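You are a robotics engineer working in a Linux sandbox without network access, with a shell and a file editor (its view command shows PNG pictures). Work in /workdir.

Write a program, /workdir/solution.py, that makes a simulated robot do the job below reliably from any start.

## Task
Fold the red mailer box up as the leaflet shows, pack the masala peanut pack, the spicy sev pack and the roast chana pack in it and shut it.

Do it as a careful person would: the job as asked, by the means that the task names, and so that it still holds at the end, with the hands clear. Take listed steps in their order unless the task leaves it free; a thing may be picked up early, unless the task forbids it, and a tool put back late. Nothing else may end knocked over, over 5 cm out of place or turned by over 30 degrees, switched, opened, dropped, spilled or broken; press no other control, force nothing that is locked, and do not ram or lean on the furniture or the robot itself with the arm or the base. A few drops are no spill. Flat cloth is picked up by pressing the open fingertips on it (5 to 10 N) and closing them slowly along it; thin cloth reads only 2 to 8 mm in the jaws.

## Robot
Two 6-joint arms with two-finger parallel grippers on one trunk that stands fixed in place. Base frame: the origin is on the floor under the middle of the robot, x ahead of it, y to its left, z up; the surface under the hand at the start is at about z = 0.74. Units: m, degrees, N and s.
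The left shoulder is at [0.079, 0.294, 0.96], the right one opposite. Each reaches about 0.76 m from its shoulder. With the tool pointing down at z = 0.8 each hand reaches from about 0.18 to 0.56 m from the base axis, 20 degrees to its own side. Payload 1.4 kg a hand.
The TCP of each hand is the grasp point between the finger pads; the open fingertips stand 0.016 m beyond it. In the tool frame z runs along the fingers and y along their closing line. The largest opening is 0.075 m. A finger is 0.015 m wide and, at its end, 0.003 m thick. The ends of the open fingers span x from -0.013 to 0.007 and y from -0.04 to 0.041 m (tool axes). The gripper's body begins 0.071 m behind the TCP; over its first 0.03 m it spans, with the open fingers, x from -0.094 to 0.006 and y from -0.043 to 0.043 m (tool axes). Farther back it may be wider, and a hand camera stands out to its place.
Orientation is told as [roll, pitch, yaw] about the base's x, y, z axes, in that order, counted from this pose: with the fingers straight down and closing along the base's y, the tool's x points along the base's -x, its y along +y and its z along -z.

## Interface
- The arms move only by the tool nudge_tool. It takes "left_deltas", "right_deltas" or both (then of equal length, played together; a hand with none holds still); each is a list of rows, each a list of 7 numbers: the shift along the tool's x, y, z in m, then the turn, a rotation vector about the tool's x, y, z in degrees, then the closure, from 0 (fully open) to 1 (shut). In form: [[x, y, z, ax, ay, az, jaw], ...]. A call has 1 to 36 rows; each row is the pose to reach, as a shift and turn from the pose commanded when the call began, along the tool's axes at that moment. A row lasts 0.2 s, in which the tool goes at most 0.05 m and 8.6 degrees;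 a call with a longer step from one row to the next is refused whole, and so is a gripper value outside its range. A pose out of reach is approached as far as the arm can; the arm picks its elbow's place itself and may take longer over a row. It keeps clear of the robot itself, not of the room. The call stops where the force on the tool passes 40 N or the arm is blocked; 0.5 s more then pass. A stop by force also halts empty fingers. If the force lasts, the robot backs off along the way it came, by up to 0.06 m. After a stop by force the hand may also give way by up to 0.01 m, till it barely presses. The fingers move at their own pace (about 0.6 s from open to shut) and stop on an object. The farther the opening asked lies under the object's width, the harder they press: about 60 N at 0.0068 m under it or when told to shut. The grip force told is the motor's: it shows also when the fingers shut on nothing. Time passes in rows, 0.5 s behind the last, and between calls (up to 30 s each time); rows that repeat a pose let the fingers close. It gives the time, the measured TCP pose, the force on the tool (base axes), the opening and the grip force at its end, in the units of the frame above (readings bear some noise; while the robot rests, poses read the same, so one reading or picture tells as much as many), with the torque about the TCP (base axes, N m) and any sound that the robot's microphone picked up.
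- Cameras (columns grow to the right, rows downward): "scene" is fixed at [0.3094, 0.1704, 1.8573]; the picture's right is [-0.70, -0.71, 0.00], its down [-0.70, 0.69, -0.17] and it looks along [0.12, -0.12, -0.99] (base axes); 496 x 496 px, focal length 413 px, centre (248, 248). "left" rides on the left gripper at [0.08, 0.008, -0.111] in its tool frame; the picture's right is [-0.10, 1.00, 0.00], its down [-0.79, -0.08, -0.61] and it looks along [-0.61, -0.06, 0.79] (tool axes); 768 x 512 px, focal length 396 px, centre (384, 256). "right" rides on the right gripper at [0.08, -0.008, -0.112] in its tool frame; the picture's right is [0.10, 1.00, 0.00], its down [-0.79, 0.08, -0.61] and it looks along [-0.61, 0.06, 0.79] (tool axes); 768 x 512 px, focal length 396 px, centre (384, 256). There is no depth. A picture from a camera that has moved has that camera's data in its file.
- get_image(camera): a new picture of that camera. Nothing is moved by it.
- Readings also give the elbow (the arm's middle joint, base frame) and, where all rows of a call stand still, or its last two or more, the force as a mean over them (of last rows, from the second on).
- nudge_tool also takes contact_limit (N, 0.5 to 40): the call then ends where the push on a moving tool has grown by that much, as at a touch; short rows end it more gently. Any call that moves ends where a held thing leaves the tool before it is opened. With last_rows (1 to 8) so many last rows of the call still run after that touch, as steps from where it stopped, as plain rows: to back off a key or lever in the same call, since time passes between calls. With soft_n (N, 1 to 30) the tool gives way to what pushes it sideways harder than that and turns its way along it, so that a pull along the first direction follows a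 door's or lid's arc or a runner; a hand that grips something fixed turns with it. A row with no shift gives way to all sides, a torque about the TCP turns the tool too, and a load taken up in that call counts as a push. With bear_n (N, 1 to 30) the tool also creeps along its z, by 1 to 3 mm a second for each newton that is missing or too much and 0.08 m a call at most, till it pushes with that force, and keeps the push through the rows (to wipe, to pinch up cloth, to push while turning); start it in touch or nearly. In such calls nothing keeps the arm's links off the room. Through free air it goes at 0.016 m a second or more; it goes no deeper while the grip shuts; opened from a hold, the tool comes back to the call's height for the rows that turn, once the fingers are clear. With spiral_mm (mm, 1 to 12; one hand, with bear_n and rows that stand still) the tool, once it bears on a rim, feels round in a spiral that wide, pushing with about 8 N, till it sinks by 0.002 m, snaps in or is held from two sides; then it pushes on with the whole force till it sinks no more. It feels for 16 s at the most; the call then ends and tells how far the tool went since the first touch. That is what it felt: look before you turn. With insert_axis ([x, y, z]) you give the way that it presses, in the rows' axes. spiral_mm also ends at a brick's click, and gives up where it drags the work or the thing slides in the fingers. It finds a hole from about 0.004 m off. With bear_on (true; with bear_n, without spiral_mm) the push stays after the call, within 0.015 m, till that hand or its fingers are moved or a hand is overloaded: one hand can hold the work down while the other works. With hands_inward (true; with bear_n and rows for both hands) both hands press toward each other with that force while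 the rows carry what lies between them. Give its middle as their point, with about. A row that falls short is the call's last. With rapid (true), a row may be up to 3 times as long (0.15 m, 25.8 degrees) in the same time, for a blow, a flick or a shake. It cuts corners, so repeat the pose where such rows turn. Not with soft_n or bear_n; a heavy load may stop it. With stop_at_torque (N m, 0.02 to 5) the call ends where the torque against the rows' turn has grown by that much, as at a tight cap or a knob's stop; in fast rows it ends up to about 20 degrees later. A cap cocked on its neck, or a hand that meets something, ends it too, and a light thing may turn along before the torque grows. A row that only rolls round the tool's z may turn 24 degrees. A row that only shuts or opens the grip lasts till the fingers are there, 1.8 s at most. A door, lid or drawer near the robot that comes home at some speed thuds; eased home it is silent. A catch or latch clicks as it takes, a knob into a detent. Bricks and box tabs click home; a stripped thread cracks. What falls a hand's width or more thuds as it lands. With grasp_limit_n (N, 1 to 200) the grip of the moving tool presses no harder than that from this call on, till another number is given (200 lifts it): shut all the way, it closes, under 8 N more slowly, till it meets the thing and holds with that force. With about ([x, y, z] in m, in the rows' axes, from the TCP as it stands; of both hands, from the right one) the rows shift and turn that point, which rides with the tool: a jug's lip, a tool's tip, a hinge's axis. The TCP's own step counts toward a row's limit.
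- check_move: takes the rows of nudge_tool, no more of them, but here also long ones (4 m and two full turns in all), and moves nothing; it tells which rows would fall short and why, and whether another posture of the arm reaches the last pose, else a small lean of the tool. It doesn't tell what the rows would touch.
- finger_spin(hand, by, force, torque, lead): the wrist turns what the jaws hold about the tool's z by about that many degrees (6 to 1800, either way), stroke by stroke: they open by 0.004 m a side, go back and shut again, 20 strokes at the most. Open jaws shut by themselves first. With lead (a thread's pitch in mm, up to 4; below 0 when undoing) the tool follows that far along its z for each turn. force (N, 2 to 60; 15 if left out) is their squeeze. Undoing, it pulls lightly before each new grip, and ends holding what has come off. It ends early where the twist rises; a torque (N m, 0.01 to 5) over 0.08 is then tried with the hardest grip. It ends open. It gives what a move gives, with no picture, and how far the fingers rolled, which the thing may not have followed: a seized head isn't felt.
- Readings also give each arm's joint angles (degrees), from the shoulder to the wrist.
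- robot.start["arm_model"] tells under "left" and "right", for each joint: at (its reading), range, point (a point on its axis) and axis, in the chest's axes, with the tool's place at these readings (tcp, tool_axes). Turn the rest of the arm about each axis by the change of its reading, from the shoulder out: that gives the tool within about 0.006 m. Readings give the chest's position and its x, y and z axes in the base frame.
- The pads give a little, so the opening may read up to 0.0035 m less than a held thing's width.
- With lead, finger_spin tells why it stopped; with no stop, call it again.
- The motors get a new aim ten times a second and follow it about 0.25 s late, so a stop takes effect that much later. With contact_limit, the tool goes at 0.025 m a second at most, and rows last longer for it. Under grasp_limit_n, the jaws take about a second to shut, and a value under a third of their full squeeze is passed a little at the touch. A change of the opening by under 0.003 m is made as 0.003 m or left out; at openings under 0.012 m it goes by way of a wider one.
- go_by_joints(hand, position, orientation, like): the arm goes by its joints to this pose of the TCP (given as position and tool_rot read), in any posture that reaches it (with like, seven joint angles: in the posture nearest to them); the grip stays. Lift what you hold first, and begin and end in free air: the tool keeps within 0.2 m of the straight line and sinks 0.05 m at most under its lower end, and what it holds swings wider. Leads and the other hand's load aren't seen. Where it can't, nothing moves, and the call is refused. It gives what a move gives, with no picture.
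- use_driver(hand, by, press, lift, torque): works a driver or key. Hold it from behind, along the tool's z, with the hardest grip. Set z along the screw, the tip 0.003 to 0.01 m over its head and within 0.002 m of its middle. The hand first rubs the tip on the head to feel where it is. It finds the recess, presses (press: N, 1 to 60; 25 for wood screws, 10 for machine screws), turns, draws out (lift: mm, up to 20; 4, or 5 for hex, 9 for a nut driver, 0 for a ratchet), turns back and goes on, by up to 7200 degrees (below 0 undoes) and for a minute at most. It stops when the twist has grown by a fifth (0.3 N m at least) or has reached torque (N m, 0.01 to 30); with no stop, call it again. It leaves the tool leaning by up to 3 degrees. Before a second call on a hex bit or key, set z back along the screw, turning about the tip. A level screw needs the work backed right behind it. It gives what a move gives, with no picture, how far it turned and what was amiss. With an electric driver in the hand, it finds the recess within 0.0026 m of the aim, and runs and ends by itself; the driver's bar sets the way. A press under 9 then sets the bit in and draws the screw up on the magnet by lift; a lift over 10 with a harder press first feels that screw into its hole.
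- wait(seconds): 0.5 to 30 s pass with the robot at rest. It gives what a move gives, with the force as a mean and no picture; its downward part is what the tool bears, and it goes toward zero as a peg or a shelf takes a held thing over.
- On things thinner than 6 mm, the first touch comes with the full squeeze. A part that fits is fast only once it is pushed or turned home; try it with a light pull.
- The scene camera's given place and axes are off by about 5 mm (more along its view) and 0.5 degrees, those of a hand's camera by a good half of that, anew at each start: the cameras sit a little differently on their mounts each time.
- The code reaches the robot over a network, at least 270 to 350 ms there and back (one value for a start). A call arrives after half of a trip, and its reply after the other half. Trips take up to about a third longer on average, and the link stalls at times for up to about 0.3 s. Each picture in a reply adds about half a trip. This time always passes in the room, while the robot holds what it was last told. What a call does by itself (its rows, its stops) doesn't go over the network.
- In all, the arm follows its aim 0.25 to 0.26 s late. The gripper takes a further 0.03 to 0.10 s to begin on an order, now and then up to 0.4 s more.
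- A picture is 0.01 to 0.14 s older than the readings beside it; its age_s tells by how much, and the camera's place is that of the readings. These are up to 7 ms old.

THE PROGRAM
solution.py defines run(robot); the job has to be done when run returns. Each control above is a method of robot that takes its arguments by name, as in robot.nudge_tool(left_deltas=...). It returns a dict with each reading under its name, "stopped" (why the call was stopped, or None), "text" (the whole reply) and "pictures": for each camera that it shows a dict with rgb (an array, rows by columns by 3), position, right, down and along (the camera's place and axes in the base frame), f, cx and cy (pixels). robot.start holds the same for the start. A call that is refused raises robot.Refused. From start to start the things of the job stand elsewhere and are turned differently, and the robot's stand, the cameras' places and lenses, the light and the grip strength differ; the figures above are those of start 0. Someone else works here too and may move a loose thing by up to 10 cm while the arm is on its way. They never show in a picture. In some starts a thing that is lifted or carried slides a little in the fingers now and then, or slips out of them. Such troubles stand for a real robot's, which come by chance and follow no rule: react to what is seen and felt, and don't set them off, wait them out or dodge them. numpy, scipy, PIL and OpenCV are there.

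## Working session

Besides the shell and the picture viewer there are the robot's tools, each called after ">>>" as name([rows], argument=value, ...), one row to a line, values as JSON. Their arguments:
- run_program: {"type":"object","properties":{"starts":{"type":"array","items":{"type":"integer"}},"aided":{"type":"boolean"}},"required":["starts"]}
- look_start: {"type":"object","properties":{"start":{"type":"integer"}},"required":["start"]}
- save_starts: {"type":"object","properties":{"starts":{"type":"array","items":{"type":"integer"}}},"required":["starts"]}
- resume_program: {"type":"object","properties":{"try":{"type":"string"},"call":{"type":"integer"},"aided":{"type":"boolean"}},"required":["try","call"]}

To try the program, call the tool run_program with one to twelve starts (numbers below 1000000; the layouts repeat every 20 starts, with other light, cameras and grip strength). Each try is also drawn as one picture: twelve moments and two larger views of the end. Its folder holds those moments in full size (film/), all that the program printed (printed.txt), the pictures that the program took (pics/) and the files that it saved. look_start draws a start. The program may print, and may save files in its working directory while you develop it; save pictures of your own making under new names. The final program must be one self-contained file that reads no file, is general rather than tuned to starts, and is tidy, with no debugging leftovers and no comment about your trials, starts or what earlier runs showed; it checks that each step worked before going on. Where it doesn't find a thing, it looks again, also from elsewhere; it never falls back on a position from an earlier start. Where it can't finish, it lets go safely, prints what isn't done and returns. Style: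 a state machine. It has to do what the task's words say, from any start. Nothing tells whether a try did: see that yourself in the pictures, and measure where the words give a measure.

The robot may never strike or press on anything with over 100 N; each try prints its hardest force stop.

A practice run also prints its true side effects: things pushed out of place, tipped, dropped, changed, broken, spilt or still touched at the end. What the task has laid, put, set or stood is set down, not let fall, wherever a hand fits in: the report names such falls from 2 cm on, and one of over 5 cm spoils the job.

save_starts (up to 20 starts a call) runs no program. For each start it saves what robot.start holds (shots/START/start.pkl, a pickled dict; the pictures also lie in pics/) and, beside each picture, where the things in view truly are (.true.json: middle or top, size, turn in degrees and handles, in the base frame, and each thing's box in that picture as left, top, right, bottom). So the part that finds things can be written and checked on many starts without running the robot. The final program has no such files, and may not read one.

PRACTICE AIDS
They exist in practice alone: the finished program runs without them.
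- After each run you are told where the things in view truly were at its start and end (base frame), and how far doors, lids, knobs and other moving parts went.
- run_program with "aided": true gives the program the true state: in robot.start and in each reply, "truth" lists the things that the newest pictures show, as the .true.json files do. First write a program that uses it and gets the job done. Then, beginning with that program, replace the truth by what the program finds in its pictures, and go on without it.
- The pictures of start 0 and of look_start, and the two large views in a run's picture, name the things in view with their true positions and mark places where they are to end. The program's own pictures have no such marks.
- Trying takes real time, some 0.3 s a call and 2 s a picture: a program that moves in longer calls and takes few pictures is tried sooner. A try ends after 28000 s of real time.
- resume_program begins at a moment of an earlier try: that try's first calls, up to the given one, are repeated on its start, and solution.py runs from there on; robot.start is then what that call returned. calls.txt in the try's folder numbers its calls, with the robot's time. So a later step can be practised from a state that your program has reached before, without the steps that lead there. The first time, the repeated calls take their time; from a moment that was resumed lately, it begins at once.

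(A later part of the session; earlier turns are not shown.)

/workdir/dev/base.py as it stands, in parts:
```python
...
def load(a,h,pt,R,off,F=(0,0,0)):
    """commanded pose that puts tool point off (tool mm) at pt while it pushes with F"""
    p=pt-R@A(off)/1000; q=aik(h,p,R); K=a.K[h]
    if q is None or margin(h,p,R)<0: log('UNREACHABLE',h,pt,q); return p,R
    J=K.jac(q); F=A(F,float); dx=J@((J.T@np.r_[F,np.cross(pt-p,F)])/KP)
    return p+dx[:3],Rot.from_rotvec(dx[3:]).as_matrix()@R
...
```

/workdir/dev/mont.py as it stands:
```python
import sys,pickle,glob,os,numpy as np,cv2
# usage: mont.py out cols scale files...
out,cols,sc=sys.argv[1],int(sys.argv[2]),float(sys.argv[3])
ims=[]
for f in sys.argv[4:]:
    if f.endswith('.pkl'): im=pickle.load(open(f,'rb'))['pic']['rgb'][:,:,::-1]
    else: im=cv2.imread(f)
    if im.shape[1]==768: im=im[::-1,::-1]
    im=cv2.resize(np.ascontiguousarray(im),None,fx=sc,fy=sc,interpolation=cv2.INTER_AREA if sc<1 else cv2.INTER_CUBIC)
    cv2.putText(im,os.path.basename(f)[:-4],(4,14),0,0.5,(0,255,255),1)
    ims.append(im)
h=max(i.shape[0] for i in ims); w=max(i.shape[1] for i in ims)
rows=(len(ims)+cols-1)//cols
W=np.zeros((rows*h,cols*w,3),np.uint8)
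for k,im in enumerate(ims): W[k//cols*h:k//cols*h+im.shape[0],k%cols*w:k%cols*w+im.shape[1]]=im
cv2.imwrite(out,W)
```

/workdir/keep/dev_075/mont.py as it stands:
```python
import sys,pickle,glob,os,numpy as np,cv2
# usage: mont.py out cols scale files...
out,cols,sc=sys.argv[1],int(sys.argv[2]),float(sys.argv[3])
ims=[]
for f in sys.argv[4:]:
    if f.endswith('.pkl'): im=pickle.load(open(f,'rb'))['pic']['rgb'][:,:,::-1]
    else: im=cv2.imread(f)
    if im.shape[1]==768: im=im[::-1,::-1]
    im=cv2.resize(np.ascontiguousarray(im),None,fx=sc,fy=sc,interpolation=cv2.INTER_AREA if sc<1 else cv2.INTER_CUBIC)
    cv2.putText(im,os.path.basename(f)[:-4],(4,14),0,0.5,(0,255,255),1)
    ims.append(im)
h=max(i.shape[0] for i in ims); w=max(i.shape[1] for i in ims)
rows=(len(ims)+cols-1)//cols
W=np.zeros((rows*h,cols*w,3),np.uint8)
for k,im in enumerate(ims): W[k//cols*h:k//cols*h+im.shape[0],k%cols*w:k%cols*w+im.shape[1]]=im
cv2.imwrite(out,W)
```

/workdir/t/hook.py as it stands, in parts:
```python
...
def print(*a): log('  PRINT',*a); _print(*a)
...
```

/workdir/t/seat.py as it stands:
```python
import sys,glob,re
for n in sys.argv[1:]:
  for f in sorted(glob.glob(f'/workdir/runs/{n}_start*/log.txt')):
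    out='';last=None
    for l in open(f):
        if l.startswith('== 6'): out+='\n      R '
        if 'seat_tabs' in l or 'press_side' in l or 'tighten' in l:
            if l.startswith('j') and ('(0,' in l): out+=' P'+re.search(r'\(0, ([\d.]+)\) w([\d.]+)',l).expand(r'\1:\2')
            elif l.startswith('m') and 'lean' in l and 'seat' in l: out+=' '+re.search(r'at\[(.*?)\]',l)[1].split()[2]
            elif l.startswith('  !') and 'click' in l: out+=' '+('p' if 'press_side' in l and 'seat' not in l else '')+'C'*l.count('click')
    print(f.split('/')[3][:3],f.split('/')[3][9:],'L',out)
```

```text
Trouble while trying to lock the left side: left hand out of reach, approached as far as the arm can: row 3 (row 3: the arm would meet the robot's body; short by 0.006 m and 2.0 degrees)
Trouble while trying to lock the left side: left hand out of reach, approached as far as the arm can: row 3 (row 3: the arm would meet the robot's body; short by 0.007 m and 2.0 degrees)
Not done: lock the left side, close the right side, lock the right side, fold the right wing, fold the left wing, fold the tuck flap, crease the tuck flap, pack the masala peanut pack, pack the spicy sev pack, pack the roast chana pack, shut the lid

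start 62: the program ran to its end; ended at 1032 s after 526 calls; force stops 2, the hardest at 40 N; side effects: none; picture: runs/116_start62/film.png
truly, at the start (base frame, m): red mailer box middle [0.372, 0.15, 0.741], turned -62.0 degrees; masala peanut pack middle [0.359, -0.179, 0.757], turned -78.0 degrees; red mailer box inside top [0.376, 0.152, 0.743], turned -62.0 degrees; spicy sev pack middle [0.432, -0.159, 0.757], turned -75.0 degrees; roast chana pack middle [0.506, -0.14, 0.757], turned -72.0 degrees; red mailer box front wall middle [0.294, 0.109, 0.741], turned to 0.0 degrees (shut 90.0, open 0.0); red mailer box right front ear middle [0.348, 0.008, 0.741], turned to -0.0 degrees (shut 90.0, open 0.0); red mailer box left front ear middle [0.241, 0.211, 0.741], turned to -0.0 degrees (shut 90.0, open 0.0); red mailer box right outer wall middle [0.431, 0.039, 0.741], turned to -0.0 degrees (shut 90.0, open 0.0); red mailer box left outer wall middle [0.314, 0.262, 0.741], turned to -0.0 degrees (shut 90.0, open 0.0); red mailer box right wall top middle [0.448, 0.007, 0.741], turned to 0.0 degrees (shut 90.0, open 0.0); red mailer box left wall top middle [0.297, 0.293, 0.741], turned to 0.0 degrees (shut 90.0, open 0.0); red mailer box back wall middle [0.451, 0.192, 0.741], turned to -0.0 degrees (shut 90.0, open 0.0); red mailer box right inner wall middle [0.464, -0.024, 0.741], turned to 0.0 degrees (shut 90.0, open 0.0); red mailer box left inner wall middle [0.281, 0.325, 0.741], turned to 0.0 degrees (shut 90.0, open 0.0); red mailer box right back ear middle [0.504, 0.089, 0.741], turned to 0.0 degrees (shut 90.0, open 0.0)
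truly, at the end (base frame, m): red mailer box middle [0.409, 0.065, 0.741], turned -65.0 degrees; pack tray middle [0.433, -0.159, 0.747], turned -75.0 degrees; red mailer box right wall top middle [0.447, -0.017, 0.807], turned to 80.4 degrees (shut 90.0, open 0.0); red mailer box right outer wall middle [0.449, -0.02, 0.774], turned to 89.7 degrees (shut 90.0, open 0.0); red mailer box right inner wall middle [0.445, -0.014, 0.776], turned to 98.9 degrees (shut 90.0, open 0.0); red mailer box front wall middle [0.357, 0.04, 0.774], turned to 89.2 degrees (shut 90.0, open 0.0); red mailer box tuck flap middle [0.36, 0.042, 0.773], turned to 88.4 degrees (shut 90.0, open 0.0); red mailer box left wall top middle [0.37, 0.146, 0.807], turned to 81.3 degrees (shut 90.0, open 0.0); red mailer box lid middle [0.409, 0.065, 0.804], turned to 91.2 degrees (shut 90.0, open 0.0); red mailer box left outer wall middle [0.369, 0.149, 0.774], turned to 89.6 degrees (shut 90.0, open 0.0); red mailer box left inner wall middle [0.372, 0.143, 0.776], turned to 98.0 degrees (shut 90.0, open 0.0); red mailer box back wall middle [0.459, 0.088, 0.774], turned to 91.1 degrees (shut 90.0, open 0.0)
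truly, parts that move: red mailer box front wall turns from 90 (shut) to 0 (open) degrees: 0 at the start, 0 to 160.8 on the way, 89.2 at the end; red mailer box right front ear turns from 90 (shut) to 0 (open) degrees: -0 at the start, -76.4 to 164.1 on the way, 89.5 at the end; red mailer box left front ear turns from 90 (shut) to 0 (open) degrees: -0 at the start, -76.4 to 163 on the way, 89.5 at the end; red mailer box right outer wall turns from 90 (shut) to 0 (open) degrees: -0 at the start, -0 to 90.4 on the way, 89.7 at the end; red mailer box left outer wall turns from 90 (shut) to 0 (open) degrees: -0 at the start, -0 to 90.4 on the way, 89.6 at the end; red mailer box right wall top turns from 90 (shut) to 0 (open) degrees: 0 at the start, -0.1 to 98.5 on the way, 80.4 at the end; red mailer box left wall top turns from 90 (shut) to 0 (open) degrees: 0 at the start, -0.1 to 97.6 on the way, 81.3 at the end; red mailer box back wall turns from 90 (shut) to 0 (open) degrees: -0 at the start, -0 to 159.6 on the way, 91.1 at the end
Trouble while trying to prop the lid up: stopped in row 16 (left hand): the force on the tool passed its limit at 40 N (the readings are from after the stop); the commanded pose is now the measured one
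Trouble while trying to prop the lid up: stopped in row 4 (right hand): the force on the tool passed its limit at 40 N (the readings are from after the stop); the commanded pose is now the measured one
The box is folded, packed and shut.

start 63: the program ran to its end; ended at 1006 s after 524 calls; force stops 0; side effects: none; picture: runs/116_start63/film.png
truly, at the start (base frame, m): red mailer box middle [0.425, 0.205, 0.741], turned -116.0 degrees; masala peanut pack middle [0.392, -0.229, 0.757], turned -66.0 degrees; red mailer box inside top [0.429, 0.204, 0.743], turned -116.0 degrees; spicy sev pack middle [0.46, -0.194, 0.757], turned -63.0 degrees; roast chana pack middle [0.527, -0.16, 0.757], turned -60.0 degrees; red mailer box right front ear middle [0.297, 0.139, 0.741], turned to -0.0 degrees (shut 90.0, open 0.0); red mailer box right outer wall middle [0.371, 0.092, 0.741], turned to -0.0 degrees (shut 90.0, open 0.0); red mailer box front wall middle [0.345, 0.244, 0.741], turned to 0.0 degrees (shut 90.0, open 0.0); red mailer box right wall top middle [0.356, 0.059, 0.741], turned to 0.0 degrees (shut 90.0, open 0.0); red mailer box right inner wall middle [0.341, 0.027, 0.741], turned to 0.0 degrees (shut 90.0, open 0.0); red mailer box right back ear middle [0.455, 0.064, 0.741], turned to 0.0 degrees (shut 90.0, open 0.0); red mailer box back wall middle [0.506, 0.167, 0.741], turned to -0.0 degrees (shut 90.0, open 0.0); red mailer box left front ear middle [0.396, 0.347, 0.741], turned to -0.0 degrees (shut 90.0, open 0.0); red mailer box left outer wall middle [0.48, 0.319, 0.741], turned to -0.0 degrees (shut 90.0, open 0.0); red mailer box right lid wing middle [0.539, 0.034, 0.741], turned to 0.0 degrees (shut 90.0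, open 0.0); red mailer box left back ear middle [0.554, 0.271, 0.741], turned to 0.0 degrees (shut 90.0, open 0.0)
truly, at the end (base frame, m): red mailer box middle [0.412, 0.067, 0.741], turned -65.0 degrees; pack tray middle [0.46, -0.194, 0.747], turned -63.0 degrees; red mailer box right wall top middle [0.45, -0.014, 0.807], turned to 85.6 degrees (shut 90.0, open 0.0); red mailer box right outer wall middle [0.451, -0.017, 0.774], turned to 89.6 degrees (shut 90.0, open 0.0); red mailer box right inner wall middle [0.448, -0.011, 0.775], turned to 93.7 degrees (shut 90.0, open 0.0); red mailer box right lid wing middle [0.447, -0.005, 0.78], turned to 94.1 degrees (shut 90.0, open 0.0); red mailer box front wall middle [0.36, 0.043, 0.774], turned to 89.2 degrees (shut 90.0, open 0.0); red mailer box tuck flap middle [0.363, 0.044, 0.773], turned to 88.4 degrees (shut 90.0, open 0.0); red mailer box left wall top middle [0.373, 0.149, 0.807], turned to 81.2 degrees (shut 90.0, open 0.0); red mailer box lid middle [0.412, 0.067, 0.804], turned to 91.2 degrees (shut 90.0, open 0.0); red mailer box left outer wall middle [0.372, 0.152, 0.774], turned to 89.6 degrees (shut 90.0, open 0.0); red mailer box left inner wall middle [0.375, 0.145, 0.776], turned to 98.1 degrees (shut 90.0, open 0.0); red mailer box left lid wing middle [0.378, 0.142, 0.78], turned to 89.2 degrees (shut 90.0, open 0.0); red mailer box back wall middle [0.462, 0.091, 0.774], turned to 91.1 degrees (shut 90.0, open 0.0)
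truly, parts that move: red mailer box right front ear turns from 90 (shut) to 0 (open) degrees: -0 at the start, -77 to 161.4 on the way, 89.5 at the end; red mailer box right outer wall turns from 90 (shut) to 0 (open) degrees: -0 at the start, -0 to 90.4 on the way, 89.6 at the end; red mailer box front wall turns from 90 (shut) to 0 (open) degrees: 0 at the start, -0.2 to 161 on the way, 89.2 at the end; red mailer box right wall top turns from 90 (shut) to 0 (open) degrees: 0 at the start, 0 to 98.4 on the way, 85.6 at the end; red mailer box right inner wall turns from 90 (shut) to 0 (open) degrees: 0 at the start, 0 to 112.1 on the way, 93.7 at the end; red mailer box right back ear turns from 90 (shut) to 0 (open) degrees: 0 at the start, -74.2 to 172 on the way, 89.5 at the end; red mailer box back wall turns from 90 (shut) to 0 (open) degrees: -0 at the start, -0 to 160.2 on the way, 91.1 at the end; red mailer box left front ear turns from 90 (shut) to 0 (open) degrees: -0 at the start, -77 to 164.1 on the way, 89.5 at the end
Trouble while trying to pack the spicy sev pack: the fingers do not get down beside the spicy sev pack
The box is folded, packed and shut.
```

```bash
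cd /workdir && python t/sum.py 116 | cut -c1-260 && python t/seat.py 116 && grep -n -A40 "== 14" runs/116_start44/log.txt | cut -c1-190 | head -60
```

```text
116_start44 FAIL 0 1 2 3 4 5 6 7 8 9 10 11 12 13 14 B B B B B #418pick:740e49 
   pack the roast chana pack: the roast chana pack has been moved #425back_off:177e55 
   back off: stopped in row 6 (right hand): the force on the tool passed its limit at 40 N (the readings are from after the 
   back off: the right hand cannot reach [631. -229. 920.] 
   back off: the right hand cannot reach [630. -229. 916.] 
   back off: the left hand cannot reach [349. 518. 1115.] 
   back off: the left hand cannot reach [349. 518. 1115.] 
   Not done: pack the roast chana pack, shut the lid
116_start48 OK plain
116_start54 OK 0 1 2 3 3 4 5 6 7 8 9 10 11 12 13 14 15 #120pose[1. 8. 0.]
116_start56 OK 0 1 2 3 3 4 5 6 7 8 9 10 11 12 13 14 15 #59Lw56(0) #399pose[12.  7.  1.] low #486:0.56
116_start58 OK plain
116_start59 OK plain #368pose[8. 6. 0.]
116_start60 OK 0 1 B 1 2 3 4 B 5 6 7 8 9 10 11 12 13 14 15 #43shove:217e71 #43shove:217e81 
   prop the lid up: stopped in row 10 (right hand): the force on the tool passed its limit at 40 N (the readings are from a 
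   close the left side: left hand out of reach, approached as far as the arm can: row 3 (row 3: the arm would meet the robo #275Rfe-0(-25)
116_start61 FAIL 0 1 2 3 4 B 4 B 5 B 5 B 5 B 5 B 5 B 
   close the left side: the left side does not close #206Lo-10(1) #206Li56(-0) 
   close the left side: left hand out of reach, approached as far as the arm can: row 3 (row 3: the arm would meet the robo 
   lock the left side: left hand out of reach, approached as far as the arm can: row 3 (row 3: the arm would meet the robot #309Lt92(73) 
   lock the left side: left hand out of reach, approached as far as the arm can: row 3 (row 3: the arm would meet the robot 
   lock the left side: left hand out of reach, approached as far as the arm can: row 3 (row 3: the arm would meet the robot 
   lock the left side: left hand out of reach, approached as far as the arm can: row 3 (row 3: the arm would meet the robot 
   lock the left side: left hand out of reach, approached as far as the arm can: row 3 (row 3: the arm would meet the robot 
   Not done: lock the left side, close the right side, lock the right side, fold the right wing, fold the left wing, fold t
116_start62 OK 0 1 B 1 B 1 2 3 4 5 6 7 8 8 9 10 11 12 13 14 15 
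   prop the lid up: stopped in row 16 (left hand): the force on the tool passed its limit at 40 N (the readings are from af #68flick:351e67 
   prop the lid up: stopped in row 4 (right hand): the force on the tool passed its limit at 40 N (the readings are from af
116_start63 OK 0 1 2 2 3 4 5 6 7 8 9 10 11 12 13 B 13 14 15 
   pack the spicy sev pack: the fingers do not get down beside the spicy sev pack
116 44 L  P10:12.3 30 28 27 CC 26
      R  P10:8.7 29 CC 27 32
116 48 L  P10:11.0 31 30 28 26 CC 26
      R  P10:10.1 28 25 24 21 CC 24
116 54 L  P10:8.8 30 28 26 23 CC 25
      R  P10:8.8 28 26 25 22 21 25 P6:8.8 32 31 CC 32
116 56 L  P10:8.4 29 26 CC 26
      R  P10:9.2 28 CC 27 29
116 58 L  P10:12.3 30 29 CC 22 23
      R  P10:8.8 29 27 26 CC 28
116 59 L  P10:8.8 30 29 CC 29
      R  P10:14.3 27 22 10 P6:8.7 29 CC 27 30
116 60 L  P10:8.8 32 31 29 27 P10:9.2 30 CC 28 30
      R  P10:8.8 29 27 26 CC 28
116 61 L  P10:9.2 32 31 24 11 P10:9.2 31 27 11 P6:8.8 32 31 29 27 25 25 P10:9.4 31 27 13 5 P4:8.8 33 19 P10:8.7 32 31 24 8 P10:8.8 31 30 25 P10:9.2 32 30 P10:9.2 33 32
116 62 L  P10:8.6 31 30 29 27 25 27 P6:9.2 31 30 CC 30
      R  P10:8.9 30 28 CC 30
116 63 L  P10:8.9 32 31 CC 31
      R  P10:14.9 28 15 CC 8
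385:== 14 pack the roast chana pack #406 t797 real1238
386-s #407 hover:137/make_room:789 r at[-30   1 127] e[0 1 2] w0
387-L #409 confirm:133/hover:138 sr 0.88 [416  73  27] d[-9.4 -3.1 -0.3] Lt86(80) Li94(100) Rt86(80)
388-m #410 reach_floor:768/make_room:790 r at[-5  1 83] e[-1  1  3] w0
389-m #411 reach_floor:770/make_room:790 r at[-2 -1  4] e[-5 -1 -2] w0
390-m #412 make_room:792/pack:805 r at[3 2 8] e[0 2 1] w44
391-m #413 leave_box:777/make_room:794 r at[-29   0 123] e[ 1  0 -2] w44
392-s #414 park:125/pack:806 r at[-205 -219  205] e[1 0 0] w75
393-s #416 find_pack:729/pick:737 r at[  -1 -253   19] e[-2  0 -3] w75
394-s #418 pick:740/pack:807 r at[  49 -320  108] e[ 49 -16   9] w64
395-  PRINT Trouble while trying to pack the roast chana pack: the roast chana pack has been moved
396-== 99 back off #419 t821 real1258
397-j #421 back_off:173 l (75.0,) w75.0
398-j #423 back_off:173 r (73.6,) w73.5
399-m #424 back_off:177 l at[141 363 250] e[-1 -1  0] w75
400-  ! 425 back_off:177 {'stopped': 'stopped in row 6 (right hand): the force on the tool passed its limit at 40 N (the readings are from after the stop); the commanded pose is now the meas
401-m #425 back_off:177 r at[  72 -350  145] e[ 23  -8 -55] w74
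402-  PRINT Trouble while trying to back off: stopped in row 6 (right hand): the force on the tool passed its limit at 40 N (the readings are from after the stop); the commanded pose is now 
403-== 99 back off #425 t831 real1268
404-j #427 back_off:173 l (75.0,) w75.0
405-j #429 back_off:173 r (75.0,) w73.5
406-m #430 back_off:177 l at[142 383 291] e[ 1 -2 -3] w75
407-  PRINT Trouble while trying to back off: the right hand cannot reach [ 631. -229.  920.]
408-== 99 back off #430 t837 real1271
409-j #432 back_off:173 l (75.0,) w75.0
410-j #434 back_off:173 r (75.0,) w73.5
411-m #435 back_off:177 l at[141 405 331] e[-1 -1 -5] w75
412-  PRINT Trouble while trying to back off: the right hand cannot reach [ 630. -229.  916.]
413-== 99 back off #435 t843 real1274
414-j #437 back_off:173 l (75.0,) w75.0
415-j #439 back_off:173 r (75.0,) w73.5
416-  PRINT Trouble while trying to back off: the left hand cannot reach [ 349.  518. 1115.]
417-== 99 back off #439 t847 real1276
418-j #441 back_off:173 l (75.0,) w75.0
419-j #443 back_off:173 r (75.0,) w73.5
420-  PRINT Trouble while trying to back off: the left hand cannot reach [ 349.  518. 1115.]
421-  PRINT Not done: pack the roast chana pack, shut the lid
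422-END
423-t851 real1279 calls443 off [-0.3 -0.2  0.4  1.8 -1.3  2.3] [-1.2  1.   0.   4.3 -0.7 -3.5]
```

```bash
cd /workdir && cat t/tr.py | head -20; ls runs/116_start44/pics | tail -8; sed -n 415,428p runs/116_start44/calls.txt | cut -c1-200; python - <<'E'
import pickle,numpy as np
np.set_printoptions(precision=1,suppress=True,linewidth=200)
d=pickle.load(open('runs/116_start44/data.pkl','rb'))
for l in d['lags'][-9:]:
    print(l['tag'],l['hand'],'q',l['q'],'cmd',l['path'][-1],'F',l['F'])
E
```

```text
import sys,re
# tr.py RUN FROM TO : compact trace with lid/tuck/wing truths
run,a,b=sys.argv[1],int(sys.argv[2]),int(sys.argv[3]); out=''; last=''
for l in open(f'runs/{run}/log.txt'):
    m=re.search(r'(?:#|! )(\d+)',l)
    if m: n=int(m[1])
    if not a<=n<=b: continue
    p=l.split()
    if p[0]=='SEE': out+=' {'+' '.join(re.findall(r'\b((?:lid|tuck|Lw|Rw)-?\d+)',l.split(']')[-1]))+'}'
    elif p[0] in'ms':
        f=p[2].split('/')[0]; out+=('\n'+p[1]+' '+f if f!=last else '')+' '+p[3]+re.sub(r' +',' ',l[l.index('at[')+2:l.rindex(' w')]).replace('[ ','['); last=f
    else: out+='\n'+l.strip()[:170]; last=''
print(out)
444_right.json
444_right.png
450_scene.json
450_scene.png
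452_right.json
452_right.png
454_right.json
454_right.png
415 816.2 s get_image
416 818.8 s nudge_tool
417 819.1 s get_image
418 821.4 s nudge_tool
419 821.8 s get_image
420 823.3 s go_by_joints
421 824.4 s nudge_tool
422 825.5 s go_by_joints
423 826.8 s nudge_tool
424 828.4 s nudge_tool
425 830.9 s nudge_tool
426 832.0 s go_by_joints
427 833.0 s nudge_tool
428 834.1 s go_by_joints
make_room:792/pack:805 right q [49.1 52.2 78.6 20.2 99.4 22.9] cmd [49.  52.3 78.7 20.1 99.5 22.8] F [0.7, -0.5, -0.4]
leave_box:777/make_room:794 right q [50.4 35.7 80.  35.6 99.9 24. ] cmd [ 50.5  35.6  79.9  36.  100.   24.1] F [1.8, 2.5, -0.3]
park:125/pack:806 right q [ 10.1 -11.1 119.5  47.1  67.2 -45.2] cmd [ 10.1 -11.3 119.8  47.1  67.2 -45.6] F [3.0, 1.1, 1.8]
find_pack:729/pick:737 right q [ 11.5  44.7  56.2  70.4  81.3 -65.5] cmd [ 11.5  44.9  55.3  70.9  81.4 -65.9] F [-4.2, -2.0, -0.6]
pick:740/pack:807 right q [   8.7   64.8   30.3   73.8   66.5 -107.7] cmd [   8.5   65.1   30.7   84.8   66.2 -107.8] F [-5.7, -0.1, -3.0]
back_off:177 left q [-33.9  20.7  74.   86.3  63.5 -99.1] cmd [-33.9  21.1  73.5  86.6  63.5 -99.3] F [-0.1, -0.1, -0.2]
back_off:177 right q [   6.6   60.1   33.2   65.6   66.  -104.6] cmd [   6.5   60.    20.    81.    65.8 -104.3] F [4.8, 0.7, -0.3]
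back_off:177 left q [-36.9  16.1  70.6  87.6  64.  -99.2] cmd [-37.2  15.8  70.4  88.   64.  -99.4] F [-0.8, 0.4, 0.0]
back_off:177 left q [-40.2  11.8  67.6  87.7  64.2 -99.1] cmd [-40.3  11.8  66.8  88.   64.3 -99.1] F [0.3, -0.7, -1.5]
```

```bash
cd /workdir && grep -n "== " runs/116_start61/log.txt | head -14; awk '/== 4/{c++} c==1' runs/116_start61/log.txt | grep -A28 "raise_side" | cut -c1-200 | head -48
```

```text
1:== 0 find the blank #0 t0 real0
25:== 1 prop the lid up #26 t50 real78
105:== 2 fold the front wall #93 t161 real288
129:== 3 fold the back wall #118 t209 real367
156:== 4 close the left side #147 t269 real482
201:== 99 back off #196 t392 real667
209:== 4 close the left side #206 t405 real695
241:== 99 back off #236 t477 real809
249:== 5 lock the left side #246 t490 real840
289:== 99 back off #284 t563 real930
297:== 5 lock the left side #294 t575 real947
324:== 99 back off #322 t624 real1007
332:== 5 lock the left side #332 t636 real1020
345:== 99 back off #343 t656 real1042
s #186 raise_side:504/close_side:582 l at[ 20 276  68] e[ 0  1 -2] w0
m #187 raise_side:505/close_side:582 r at[-64 -63  38] e[ 2  1 -1] w3
m #188 raise_side:506/close_side:582 l at[ -1 207  29] e[-1  2 -3] w0
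m #189 raise_side:507/close_side:582 r at[-66 -55  34] e[0 1 1] w3
m #190 raise_side:508/close_side:582 l at[ -3  81 117] e[-3 -5 -1] w75
m #191 raise_side:510/close_side:582 l at[-10  48  79] e[-10   4  -6] w75
m #192 raise_side:511/close_side:582 l at[-1 52 47] e[-9  8 -5] w72
m #193 roll_side:537/close_side:583 l at[ 4 77  9] e[-4 11 -2] w33
m #194 roll_side:540/close_side:583 l at[ 4 88  8] e[-4  3 -2] w2
m #195 roll_side:542/close_side:583 l at[ 4 93  9] e[-4  3 -3] w2
j #196 roll_side:544/close_side:583 l (16.0,) w16.2
  PRINT Trouble while trying to close the left side: the left side does not close
== 99 back off #196 t392 real667
j #198 back_off:173 l (26.2,) w26.2
j #200 back_off:173 r (15,) w14.6
m #201 back_off:177 l at[-16  93 198] e[ 0  0 -2] w26
m #202 back_off:177 r at[-66 -82 195] e[-1  0 -5] w15
s #203 park:125/inspect:128 l at[ 46 252 203] e[-2  0 -2] w75
s #203 park:125/inspect:128 r at[-166 -369  206] e[0 1 1] w75
L #206 inspect:130/back_off:179 slr 0.75 0.80 0.85 0.88 0.85 0.92 0.92 [406 186  13] d[ 5.9 -2.9 -1.6] lid-42 tuck0 Lfe86~4 Lbe88(82)~7 Lo-10(1)~6 Lt-5(0)~23 Li56(-0)~23 Rfe4~29 Rbe-38~5
```

```bash
cd /workdir && cat t/mont.py | head -20; ls runs/116_start44/film; python - <<'E'
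from PIL import Image
import glob
r='runs/116_start44/'
fs=[r+'pics/452_right.png',r+'pics/454_right.png',sorted(glob.glob(r+'film/*'))[-1]]
ims=[Image.open(f).convert('RGB') for f in fs]
ims=[i.resize((int(i.width*400/i.height),400)) for i in ims]
W=sum(i.width for i in ims); o=Image.new('RGB',(W,400)); x=0
for i in ims: o.paste(i,(x,0)); x+=i.width
o.save('/tmp/v.png'); print(fs)
E
```

```text
import sys
from PIL import Image, ImageDraw
# mont.py RUN name1 name2 ... ; scene pictures are cropped round the box
run=sys.argv[1]; ims=[]
for n in sys.argv[2:]:
    if ':' in n: run,n=n.split(':')
    im=Image.open(f'/workdir/runs/{run}/pics/{n}.png')
    im=im.crop((110,130,335,280)).resize((576,384),Image.LANCZOS) if 'scene' in n else im.resize((576,384))
    ImageDraw.Draw(im).text((4,4),run+' '+n,fill=(0,0,255)); ims.append(im)
c=min(3,len(ims)); W=Image.new('RGB',(576*c,384*((len(ims)+c-1)//c)))
for i,im in enumerate(ims): W.paste(im,(576*(i%c),384*(i//c)))
W.save('/tmp/v.png')
00_0s.png
01_80s.png
02_131s.png
03_262s.png
04_344s.png
05_442s.png
06_546s.png
07_649s.png
08_700s.png
09_749s.png
10_783s.png
11_851s.png
['runs/116_start44/pics/452_right.png', 'runs/116_start44/pics/454_right.png', 'runs/116_start44/film/11_851s.png']
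```

View /tmp/v.png

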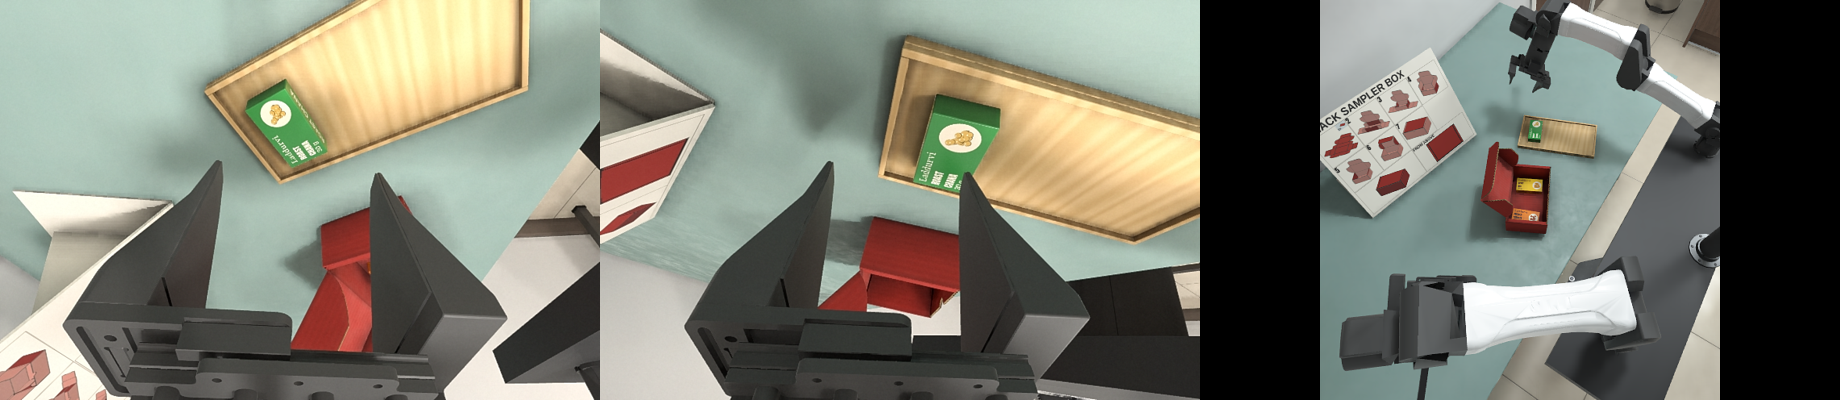

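```bash
cd /workdir && python - <<'E'
import pickle,numpy as np,glob
np.set_printoptions(precision=1,suppress=True,linewidth=200)
d=pickle.load(open('runs/116_start44/data.pkl','rb'))
l=d['lags'][-5]; print(l['before']); print(l['path']); print(l['q'],l['qi'])
# all free moves with large joint lag, in recent runs
print('--- free moves with lag>4')
rows=[]
for f in sorted(glob.glob('runs/1[01]*/data.pkl')):
    d=pickle.load(open(f,'rb'))
    for l in d['lags']:
        e=l['q']-l['path'][-1]
        if l['free'] and np.abs(e).max()>4: print(f[5:16],l['tag'][:22],l['hand'][0],l['q'],e)
        if l['hand']=='right' and l['path'][-1][3]>76 and l['path'][-1][5]<-85: rows.append((f[5:16],l['tag'][:12],l['path'][-1],e))
print('--- similar postures')
for r in sorted(rows,key=lambda r:r[2][2])[:14]: print(*r)
E
```

```text
[ 11.5  44.7  56.2  70.4  81.3 -65.5]
[[  11.5   44.9   55.3   70.9   81.4  -65.9]
 [  11.    48.3   51.2   73.2   78.8  -72.9]
 [  10.5   51.7   47.1   75.5   76.3  -79.9]
 [  10.    55.    43.    77.9   73.8  -86.8]
 [   9.5   58.4   38.9   80.2   71.3  -93.8]
 [   9.    61.8   34.8   82.5   68.8 -100.8]
 [   8.5   65.1   30.7   84.8   66.2 -107.8]]
[   8.7   64.8   30.3   73.8   66.5 -107.7] [   8.7   64.6   30.5   73.6   66.5 -107.7]
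--- free moves with lag>4
101_start14 shut:827 r [ 15.1   0.9 131.    2.2  43.3 -34.5] [ -4.6  -5.5   1.5 -11.5 -13.2   7. ]
101_start14 park:96/inspect:99 r [ -2.1 -13.9 123.   45.7  49.9 -49. ] [-10.9  -3.1   3.1  -5.2 -18.9  -3.9]
102_start14 shut:835 r [ 14.7   1.5 130.9   1.6  42.4 -33.8] [ -5.   -5.4   2.  -12.3 -14.    7.8]
102_start14 park:96/inspect:99 r [ -2.6 -14.1 123.5  45.8  48.9 -48.8] [-11.4  -3.3   3.6  -5.1 -19.9  -3.7]
104_start24 shut:849 r [ 15.4   1.5 129.6  -0.9  41.3 -33.4] [ -5.8  -5.3   1.2 -10.5 -14.4   7.9]
104_start24 park:111/inspect:114 r [ -2.7 -13.2 121.   44.2  46.4 -49.2] [-12.5  -2.    1.6  -3.  -20.8  -4.4]
104_start24 hover:123/over_side:55 r [22.4 38.1 73.  24.1 47.9 31.2] [ -3.6  -9.2   0.7  -7.2 -12.7   6.6]
104_start39 shut:849 r [ 13.5   1.  130.1   3.2  38.2 -30.6] [ -5.1  -6.7   2.2 -13.3 -14.5  10. ]
104_start39 park:111/inspect:114 r [ -3.9 -13.6 122.   49.9  45.1 -47.7] [-12.1  -3.3   2.5  -3.3 -20.3  -4.2]
116_start44 pick:740/pack:807 r [   8.7   64.8   30.3   73.8   66.5 -107.7] [  0.2  -0.3  -0.4 -11.    0.3   0.1]
--- similar postures
116_start44 back_off:177 [   6.5   60.    20.    81.    65.8 -104.3] [  0.1   0.1  13.2 -15.4   0.2  -0.3]
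116_start44 pick:740/pac [   8.5   65.1   30.7   84.8   66.2 -107.8] [  0.2  -0.3  -0.4 -11.    0.3   0.1]
104_start24 back_off:163 [  10.3   51.5   33.8   88.    66.1 -102.9] [  0.   -1.3   2.  -11.    0.   -0.2]
103_start37 back_off:148 [  5.5  49.6  38.4  88.   65.4 -87.4] [ 0.2 -0.7  0.5 -0.4  0.3  0.1]
103_start24 pick:687/pac [  13.    55.8   43.8   78.6   66.1 -102.3] [-0.2 -1.   2.3 -1.5  0.1  0.1]
116_start62 pick:740/pac [  10.1   57.5   46.9   81.5   63.6 -103.1] [ 0.2 -0.4  0.4 -0.   0.3  0. ]
103_start22 pick:687/pac [ 15.   54.7  47.9  81.3  63.2 -97.5] [-0.2  0.6  0.8 -0.7  0.2 -0.1]
116_start62 pick:756/pac [ 14.8  54.1  48.9  80.9  63.3 -98. ] [-0.1  0.8  0.1  0.2  0.3  0. ]
111_start42 pick:708/pac [ 15.2  53.3  50.4  79.2  63.3 -96.5] [ 0.   0.1  1.2 -0.6  0.1  0.1]
116_start60 pick:740/pac [   5.2   52.8   55.6   79.7   66.1 -103.6] [ 0.1 -0.1 -0.  -0.1  0.   0.3]
111_start40 pick:708/pac [ 10.1  49.6  56.9  79.3  65.4 -98.1] [ 0.1  0.9  0.1 -0.3  0.1  0.1]
116_start60 pick:756/pac [ 10.2  48.   59.8  78.1  65.6 -98.1] [-0.1  0.8 -0.3  0.1  0.   0.1]
111_start40 back_off:166 [  6.3  28.8  73.6  84.   65.5 -98.7] [ 0.3  0.6 -0.1 -0.2 -0.3  0.1]
111_start49 back_off:166 [ 14.2  26.1  77.   76.5  65.7 -88.9] [ 0.1  0.3  0.2  0.1 -0.   0.1]
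```

```bash
cd /workdir && grep -n -B3 -A6 "back_off:163" runs/104_start24/log.txt | cut -c1-220 | grep -v "^--" | head -36; python - <<'E'
import pickle,numpy as np
np.set_printoptions(precision=1,suppress=True,linewidth=200)
d=pickle.load(open('runs/104_start24/data.pkl','rb'))
for l in d['lags']:
    if 'back_off' in l['tag'] and l['hand']=='right': print(l['before'],l['q'],l['path'][-1],l['F'])
d=pickle.load(open('runs/116_start44/state99.pkl','rb')); print({k:v for k,v in d['arms']['reading'].items() if 'left' not in k and k!='truth'})
E
```

```text
392-== 99 back off #419 t801 real1229
393-j #421 back_off:159 l (75.0,) w74.9
394-j #423 back_off:159 r (15,) w15.0
395:m #424 back_off:163 l at[136 366 250] e[-1 -1  1] w75
396:m #425 back_off:163 r at[  41 -291  209] e[ 41 -12   9] w15
397-s #426 park:111/inspect:114 l at[138 344 202] e[ 0  0 -3] w75
398-s #426 park:111/inspect:114 r at[-198 -220  207] e[ 3 -1  2] w75
399-L #429 inspect:116/back_off:165 slr 0.96 [416  68  26] d[-12.4  -2.7  -0.2] front90 lid-36 tuck62 Lw91 Rw90 Rt86(81)
400-== 14 pack the roast chana pack #429 t813 real1241
401-s #430 is_in_box:743/pack:749 r at[1 0 1] e[1 0 1] w75
402-s #432 hover:123/make_room:735 r at[-31  -2 122] e[-1 -2 -3] w0
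510-== 99 back off #548 t997 real1475
511-j #550 back_off:159 l (75.0,) w75.0
512-j #552 back_off:159 r (26.400000000000002,) w26.4
513:m #553 back_off:163 l at[ 40 361 251] e[-1 -1  0] w75
514:m #554 back_off:163 r at[   7 -151  183] e[ -4   0 -17] w26
515-s #555 park:111/inspect:114 l at[ 43 339 203] e[-1  1 -2] w75
516-s #555 park:111/inspect:114 r at[-185 -275  209] e[3 2 4] w75
517-L #558 inspect:116/back_off:165 slr 0.86 [436 103  15] d[-13.5  -4.4  -0.5] front90~12 lid54 tuck63 Lw91~12 Rw91~12 Rt86(81)
518-== 15 shut the lid #558 t1008 real1484
519-s #559 hover:123/over_side:553 r at[ 15 -91 108] e[ 0 -1  3] w16
520-L #561 confirm:119/hover:124 sr 0.81 [437 104  16] d[-13.2  -3.4  -0.4] front90~12 Lw91~12 Rw92 Rt86(81)
586-== 99 back off #628 t1114 real1614
587-j #630 back_off:159 l (75.0,) w74.6
588-j #632 back_off:159 r (25.8,) w26.0
589:m #633 back_off:163 l at[-104  357  254] e[-1 -2  1] w75
590:m #634 back_off:163 r at[   0 -122  196] e[ 0  1 -4] w26
591-s #635 park:111/inspect:114 l at[-96 341 204] e[ 0  1 -1] w75
592-s #635 park:111/inspect:114 r at[-193 -310  204] e[-1  1 -1] w75
593-L #638 inspect:116/back_off:165 slr 0.93 [504 109   3] d[-14.   -5.3   0.4] front90 lid50 tuck63(61) Lw92~12 Rw93~12 Rt86(81)
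594-  PRINT Not done: shut the lid
595-END
596-t1126 real1628 calls638 off [-0.5 -0.4  1.1  1.8 -1.4  2.2] [-1.1  0.9  0.3  4.3 -0.9 -3.8]
[  12.8   60.7   60.5   57.1   66.1 -102. ] [  10.3   50.2   35.8   77.    66.1 -103.1] [  10.3   51.5   33.8   88.    66.1 -102.9] [-3.9, 0.3, -3.5]
[21.9 69.6 22.8 74.5 58.3 22.2] [19.2 44.5 58.5 55.  58.3 17.2] [19.1 42.  59.4 53.4 58.2 17.3] [3.1, 0.8, -1.2]
[24.1 54.4 69.9 21.9 64.9 35.4] [21.8 41.8 61.5 44.1 64.3 32.6] [21.7 41.5 61.4 44.2 64.  32.6] [-4.1, -1.7, -1.9]
{'stopped': None, 'text': "time: 821.4\nleft_position: [0.3949, 0.454, 0.9605]\nleft_tool_rot: [3.6, -26.3, -66.0]\nleft_wrist_force: [-0.5, 0.6, -0.4]\nleft_wrist_torque: [0.01, 0.0, 0.04]\nleft_grip_width: 0.075\nleft_grip_force: 0.1\nleft_joint angles: [-30.1, 19.2, 0.0, 86.0, 73.8, 63.5, -95.1]\nleft_elbow: [0.1529, 0.3539, 1.2088]\nright_position: [0.6175, -0.1862, 0.8752]\nright_tool_rot: [-18.7, -18.3, 121.8]\nright_wrist_force: [-5.7, -0.1, -3.0]\nright_wrist_torque: [0.07, -0.48, -0.03]\nright_grip_width: 0.0636\nright_grip_force: 0.1\nright_joint angles: [8.7, 64.8, 0.0, 30.3, 73.8, 66.5, -107.7]\nright_elbow: [0.316, -0.2611, 1.0729]\nright joints allow a turn about the tool's z of: [0.0, -10.0]\nchest position: [-0.0001, -0.0002, 0.9602]\nchest axes: [[1.0, 0.0, 0.0], [0.0, 1.0, 0.0], [0.0, 0.0, 1.0]]", 'time': 821.4, 'right_position': [0.6175, -0.1862, 0.8752], 'right_tool_rot': [-18.7, -18.3, 121.8], 'right_wrist_force': [-5.7, -0.1, -3.0], 'right_wrist_torque': [0.07, -0.48, -0.03], 'right_grip_width': 0.0636, 'right_grip_force': 0.1, 'right_joint angles': [8.7, 64.8, 0.0, 30.3, 73.8, 66.5, -107.7], 'right_elbow': [0.316, -0.2611, 1.0729], "right joints allow a turn about the tool's z of": [0.0, -10.0], 'chest position': [-0.0001, -0.0002, 0.9602],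 'chest axes': [[1.0, 0.0, 0.0], [0.0, 1.0, 0.0], [0.0, 0.0, 1.0]]}
```

```bash
cd /workdir && sed -n 228,290p runs/116_start61/log.txt | cut -c1-250; python - <<'E'
import pickle,numpy as np
np.set_printoptions(precision=1,suppress=True,linewidth=200)
d=pickle.load(open('runs/116_start61/data.pkl','rb'))
L=[l for l in d['lags'] if l['tag'].startswith('seat_tabs') and len(l['path'])>6]
print(len(L)); print(L[-1]['path'], L[-1]['q'])
E
```

```text
m #226 roll_side:542/close_side:583 l at[ 9 87 12] e[ 1 -3  0] w8
j #227 roll_side:544/close_side:583 l (22.5,) w22.4
m #228 seat_tabs:553/close_side:584 l at[ 7 85 32] e[-1 -5 -2] w20
j #229 pinch:159/seat_tabs:554 l (0, 10) w9.2
m #230 lean:156/seat_tabs:558 l at[ 6 87 32] e[-1  0  0] w9
m #231 lean:156/seat_tabs:558 l at[ 4 87 31] e[-2  0 -1] w9
m #232 seat_tabs:561/close_side:584 l at[ 2 87 25] e[-2  1 -6] w9
m #233 lean:156/seat_tabs:558 l at[ 3 88 24] e[ 0  0 -1] w9
m #234 seat_tabs:561/close_side:584 l at[ 1 88 16] e[-2  0 -7] w9
m #235 lean:156/seat_tabs:558 l at[-2 88 11] e[-3  0 -6] w9
  ! 236 seat_tabs:561/close_side:584 {'left hand out of reach, approached as far as the arm can': "row 3 (row 3: the arm would meet the robot's body; short by 0.005 m and 1.0 degrees)"}
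m #236 seat_tabs:561/close_side:584 l at[-6 89  2] e[-4  1 -9] w9
  PRINT Trouble while trying to close the left side: left hand out of reach, approached as far as the arm can: row 3 (row 3: the arm would meet the robot's body; short by 0.005 m and 1.0 degrees)
== 99 back off #236 t477 real809
j #238 back_off:173 l (19.4,) w19.4
j #240 back_off:173 r (15,) w15.5
m #241 back_off:177 l at[-22  91 197] e[-1  2 -3] w19
m #242 back_off:177 r at[-68 -86 195] e[-1  0 -5] w16
s #243 park:125/inspect:128 l at[ 43 249 205] e[-2 -1  0] w75
s #243 park:125/inspect:128 r at[-166 -373  205] e[1 1 0] w75
L #246 inspect:130/back_off:179 slr 0.87 0.88 0.88 0.88 0.69 0.82 0.87 [407 183  14] d[ 6.6 -2.3 -1.1] lid-43(-40) tuck1(-1) Lfe89~15 Lbe89~14 Lo94(90) Lt87(72)~15 Li94(107)~15 Rfe-5(-17) Rbe-36~5
== 5 lock the left side #246 t490 real840
s #247 hover:137/straddle:262 l at[ 9 91 99] e[1 1 4] w38
L #249 confirm:133/hover:138 sl 0.90 0.89 [406 182  14] d[ 6.  -2.6 -0.9] Lfe88~15 Lbe89~14 Lo94(90) Lt87(72)~15 Li94(107)~15 Rfe-5 Rbe-37
m #250 straddle:263/press_side:607 l at[10 90 33] e[2 0 3] w38
m #251 seat_tabs:553/press_side:608 l at[ 6 91 32] e[-2  1 -2] w18
j #252 pinch:159/seat_tabs:554 l (0, 10) w9.2
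m #253 lean:156/seat_tabs:558 l at[ 5 91 31] e[-1  0 -1] w9
m #254 lean:156/seat_tabs:558 l at[ 1 92 27] e[-3  1 -4] w9
m #255 seat_tabs:561/press_side:608 l at[-20  98  11] e[-21   6 -16] w9
m #256 lean:156/seat_tabs:562 l at[-17  97  11] e[ 3 -1  0] w9
j #257 seat_tabs:563/press_side:608 l (18,) w18.2
m #258 seat_tabs:553/press_side:608 l at[ 5 90 30] e[-3  0 -4] w18
j #259 pinch:159/seat_tabs:554 l (0, 6) w8.8
m #260 lean:156/seat_tabs:558 l at[ 5 90 32] e[-2  0 -1] w9
m #261 lean:156/seat_tabs:558 l at[ 4 91 31] e[-1  1 -1] w9
m #262 seat_tabs:561/press_side:608 l at[ 4 91 29] e[-1  1 -2] w9
m #263 lean:156/seat_tabs:558 l at[ 4 91 29] e[0 0 0] w9
m #264 seat_tabs:561/press_side:608 l at[ 4 91 28] e[ 0  0 -2] w9
m #265 lean:156/seat_tabs:558 l at[ 3 91 27] e[-1  0  0] w9
m #266 seat_tabs:561/press_side:608 l at[ 3 92 25] e[ 0  1 -2] w9
m #267 lean:156/seat_tabs:558 l at[ 4 92 25] e[0 0 0] w9
m #268 seat_tabs:561/press_side:608 l at[ 4 92 23] e[ 0  0 -2] w9
m #269 lean:156/seat_tabs:562 l at[ 8 91 25] e[ 4 -1  2] w9
j #270 seat_tabs:563/press_side:608 l (18,) w17.9
m #271 seat_tabs:553/press_side:608 l at[ 5 90 31] e[-3  1 -3] w18
j #272 pinch:159/seat_tabs:554 l (0, 10) w9.4
m #273 lean:156/seat_tabs:558 l at[ 5 91 31] e[-1  0  0] w9
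m #274 lean:156/seat_tabs:558 l at[ 2 91 27] e[-3  1 -4] w10
m #275 seat_tabs:561/press_side:608 l at[-8 96 17] e[-10   4 -10] w9
m #276 lean:156/seat_tabs:558 l at[-9 96 13] e[-1  0 -4] w9
m #277 seat_tabs:561/press_side:608 l at[-19  99   4] e[-10   3  -9] w9
m #278 lean:156/seat_tabs:562 l at[-18  98   5] e[ 1 -1  1] w9
j #279 seat_tabs:563/press_side:608 l (18,) w18.2
m #280 seat_tabs:553/press_side:608 l at[ 4 92 32] e[-4  3 -2] w18
j #281 pinch:159/seat_tabs:554 l (0, 4) w8.8
m #282 lean:156/seat_tabs:558 l at[ 5 92 33] e[-2  1 -1] w9
m #283 lean:156/seat_tabs:558 l at[-13  97  19] e[-18   5 -15] w9
  ! 284 seat_tabs:561/press_side:608 {'left hand out of reach, approached as far as the arm can': "row 3 (row 3: the arm would meet the robot's body; short by 0.003 m and 1.0 degrees)"}
m #284 seat_tabs:561/press_side:608 l at[-32 103   4] e[-20   6 -14] w9
  PRINT Trouble while trying to lock the left side: left hand out of reach, approached as far as the arm can: row 3 (row 3: the arm would meet the robot's body; short by 0.003 m and 1.0 degrees)
== 99 back off #284 t563 real930
j #286 back_off:173 l (19.4,) w19.2
0Traceback (most recent call last):
  File "<stdin>", line 5, in <module>
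IndexError: list index out of range
```

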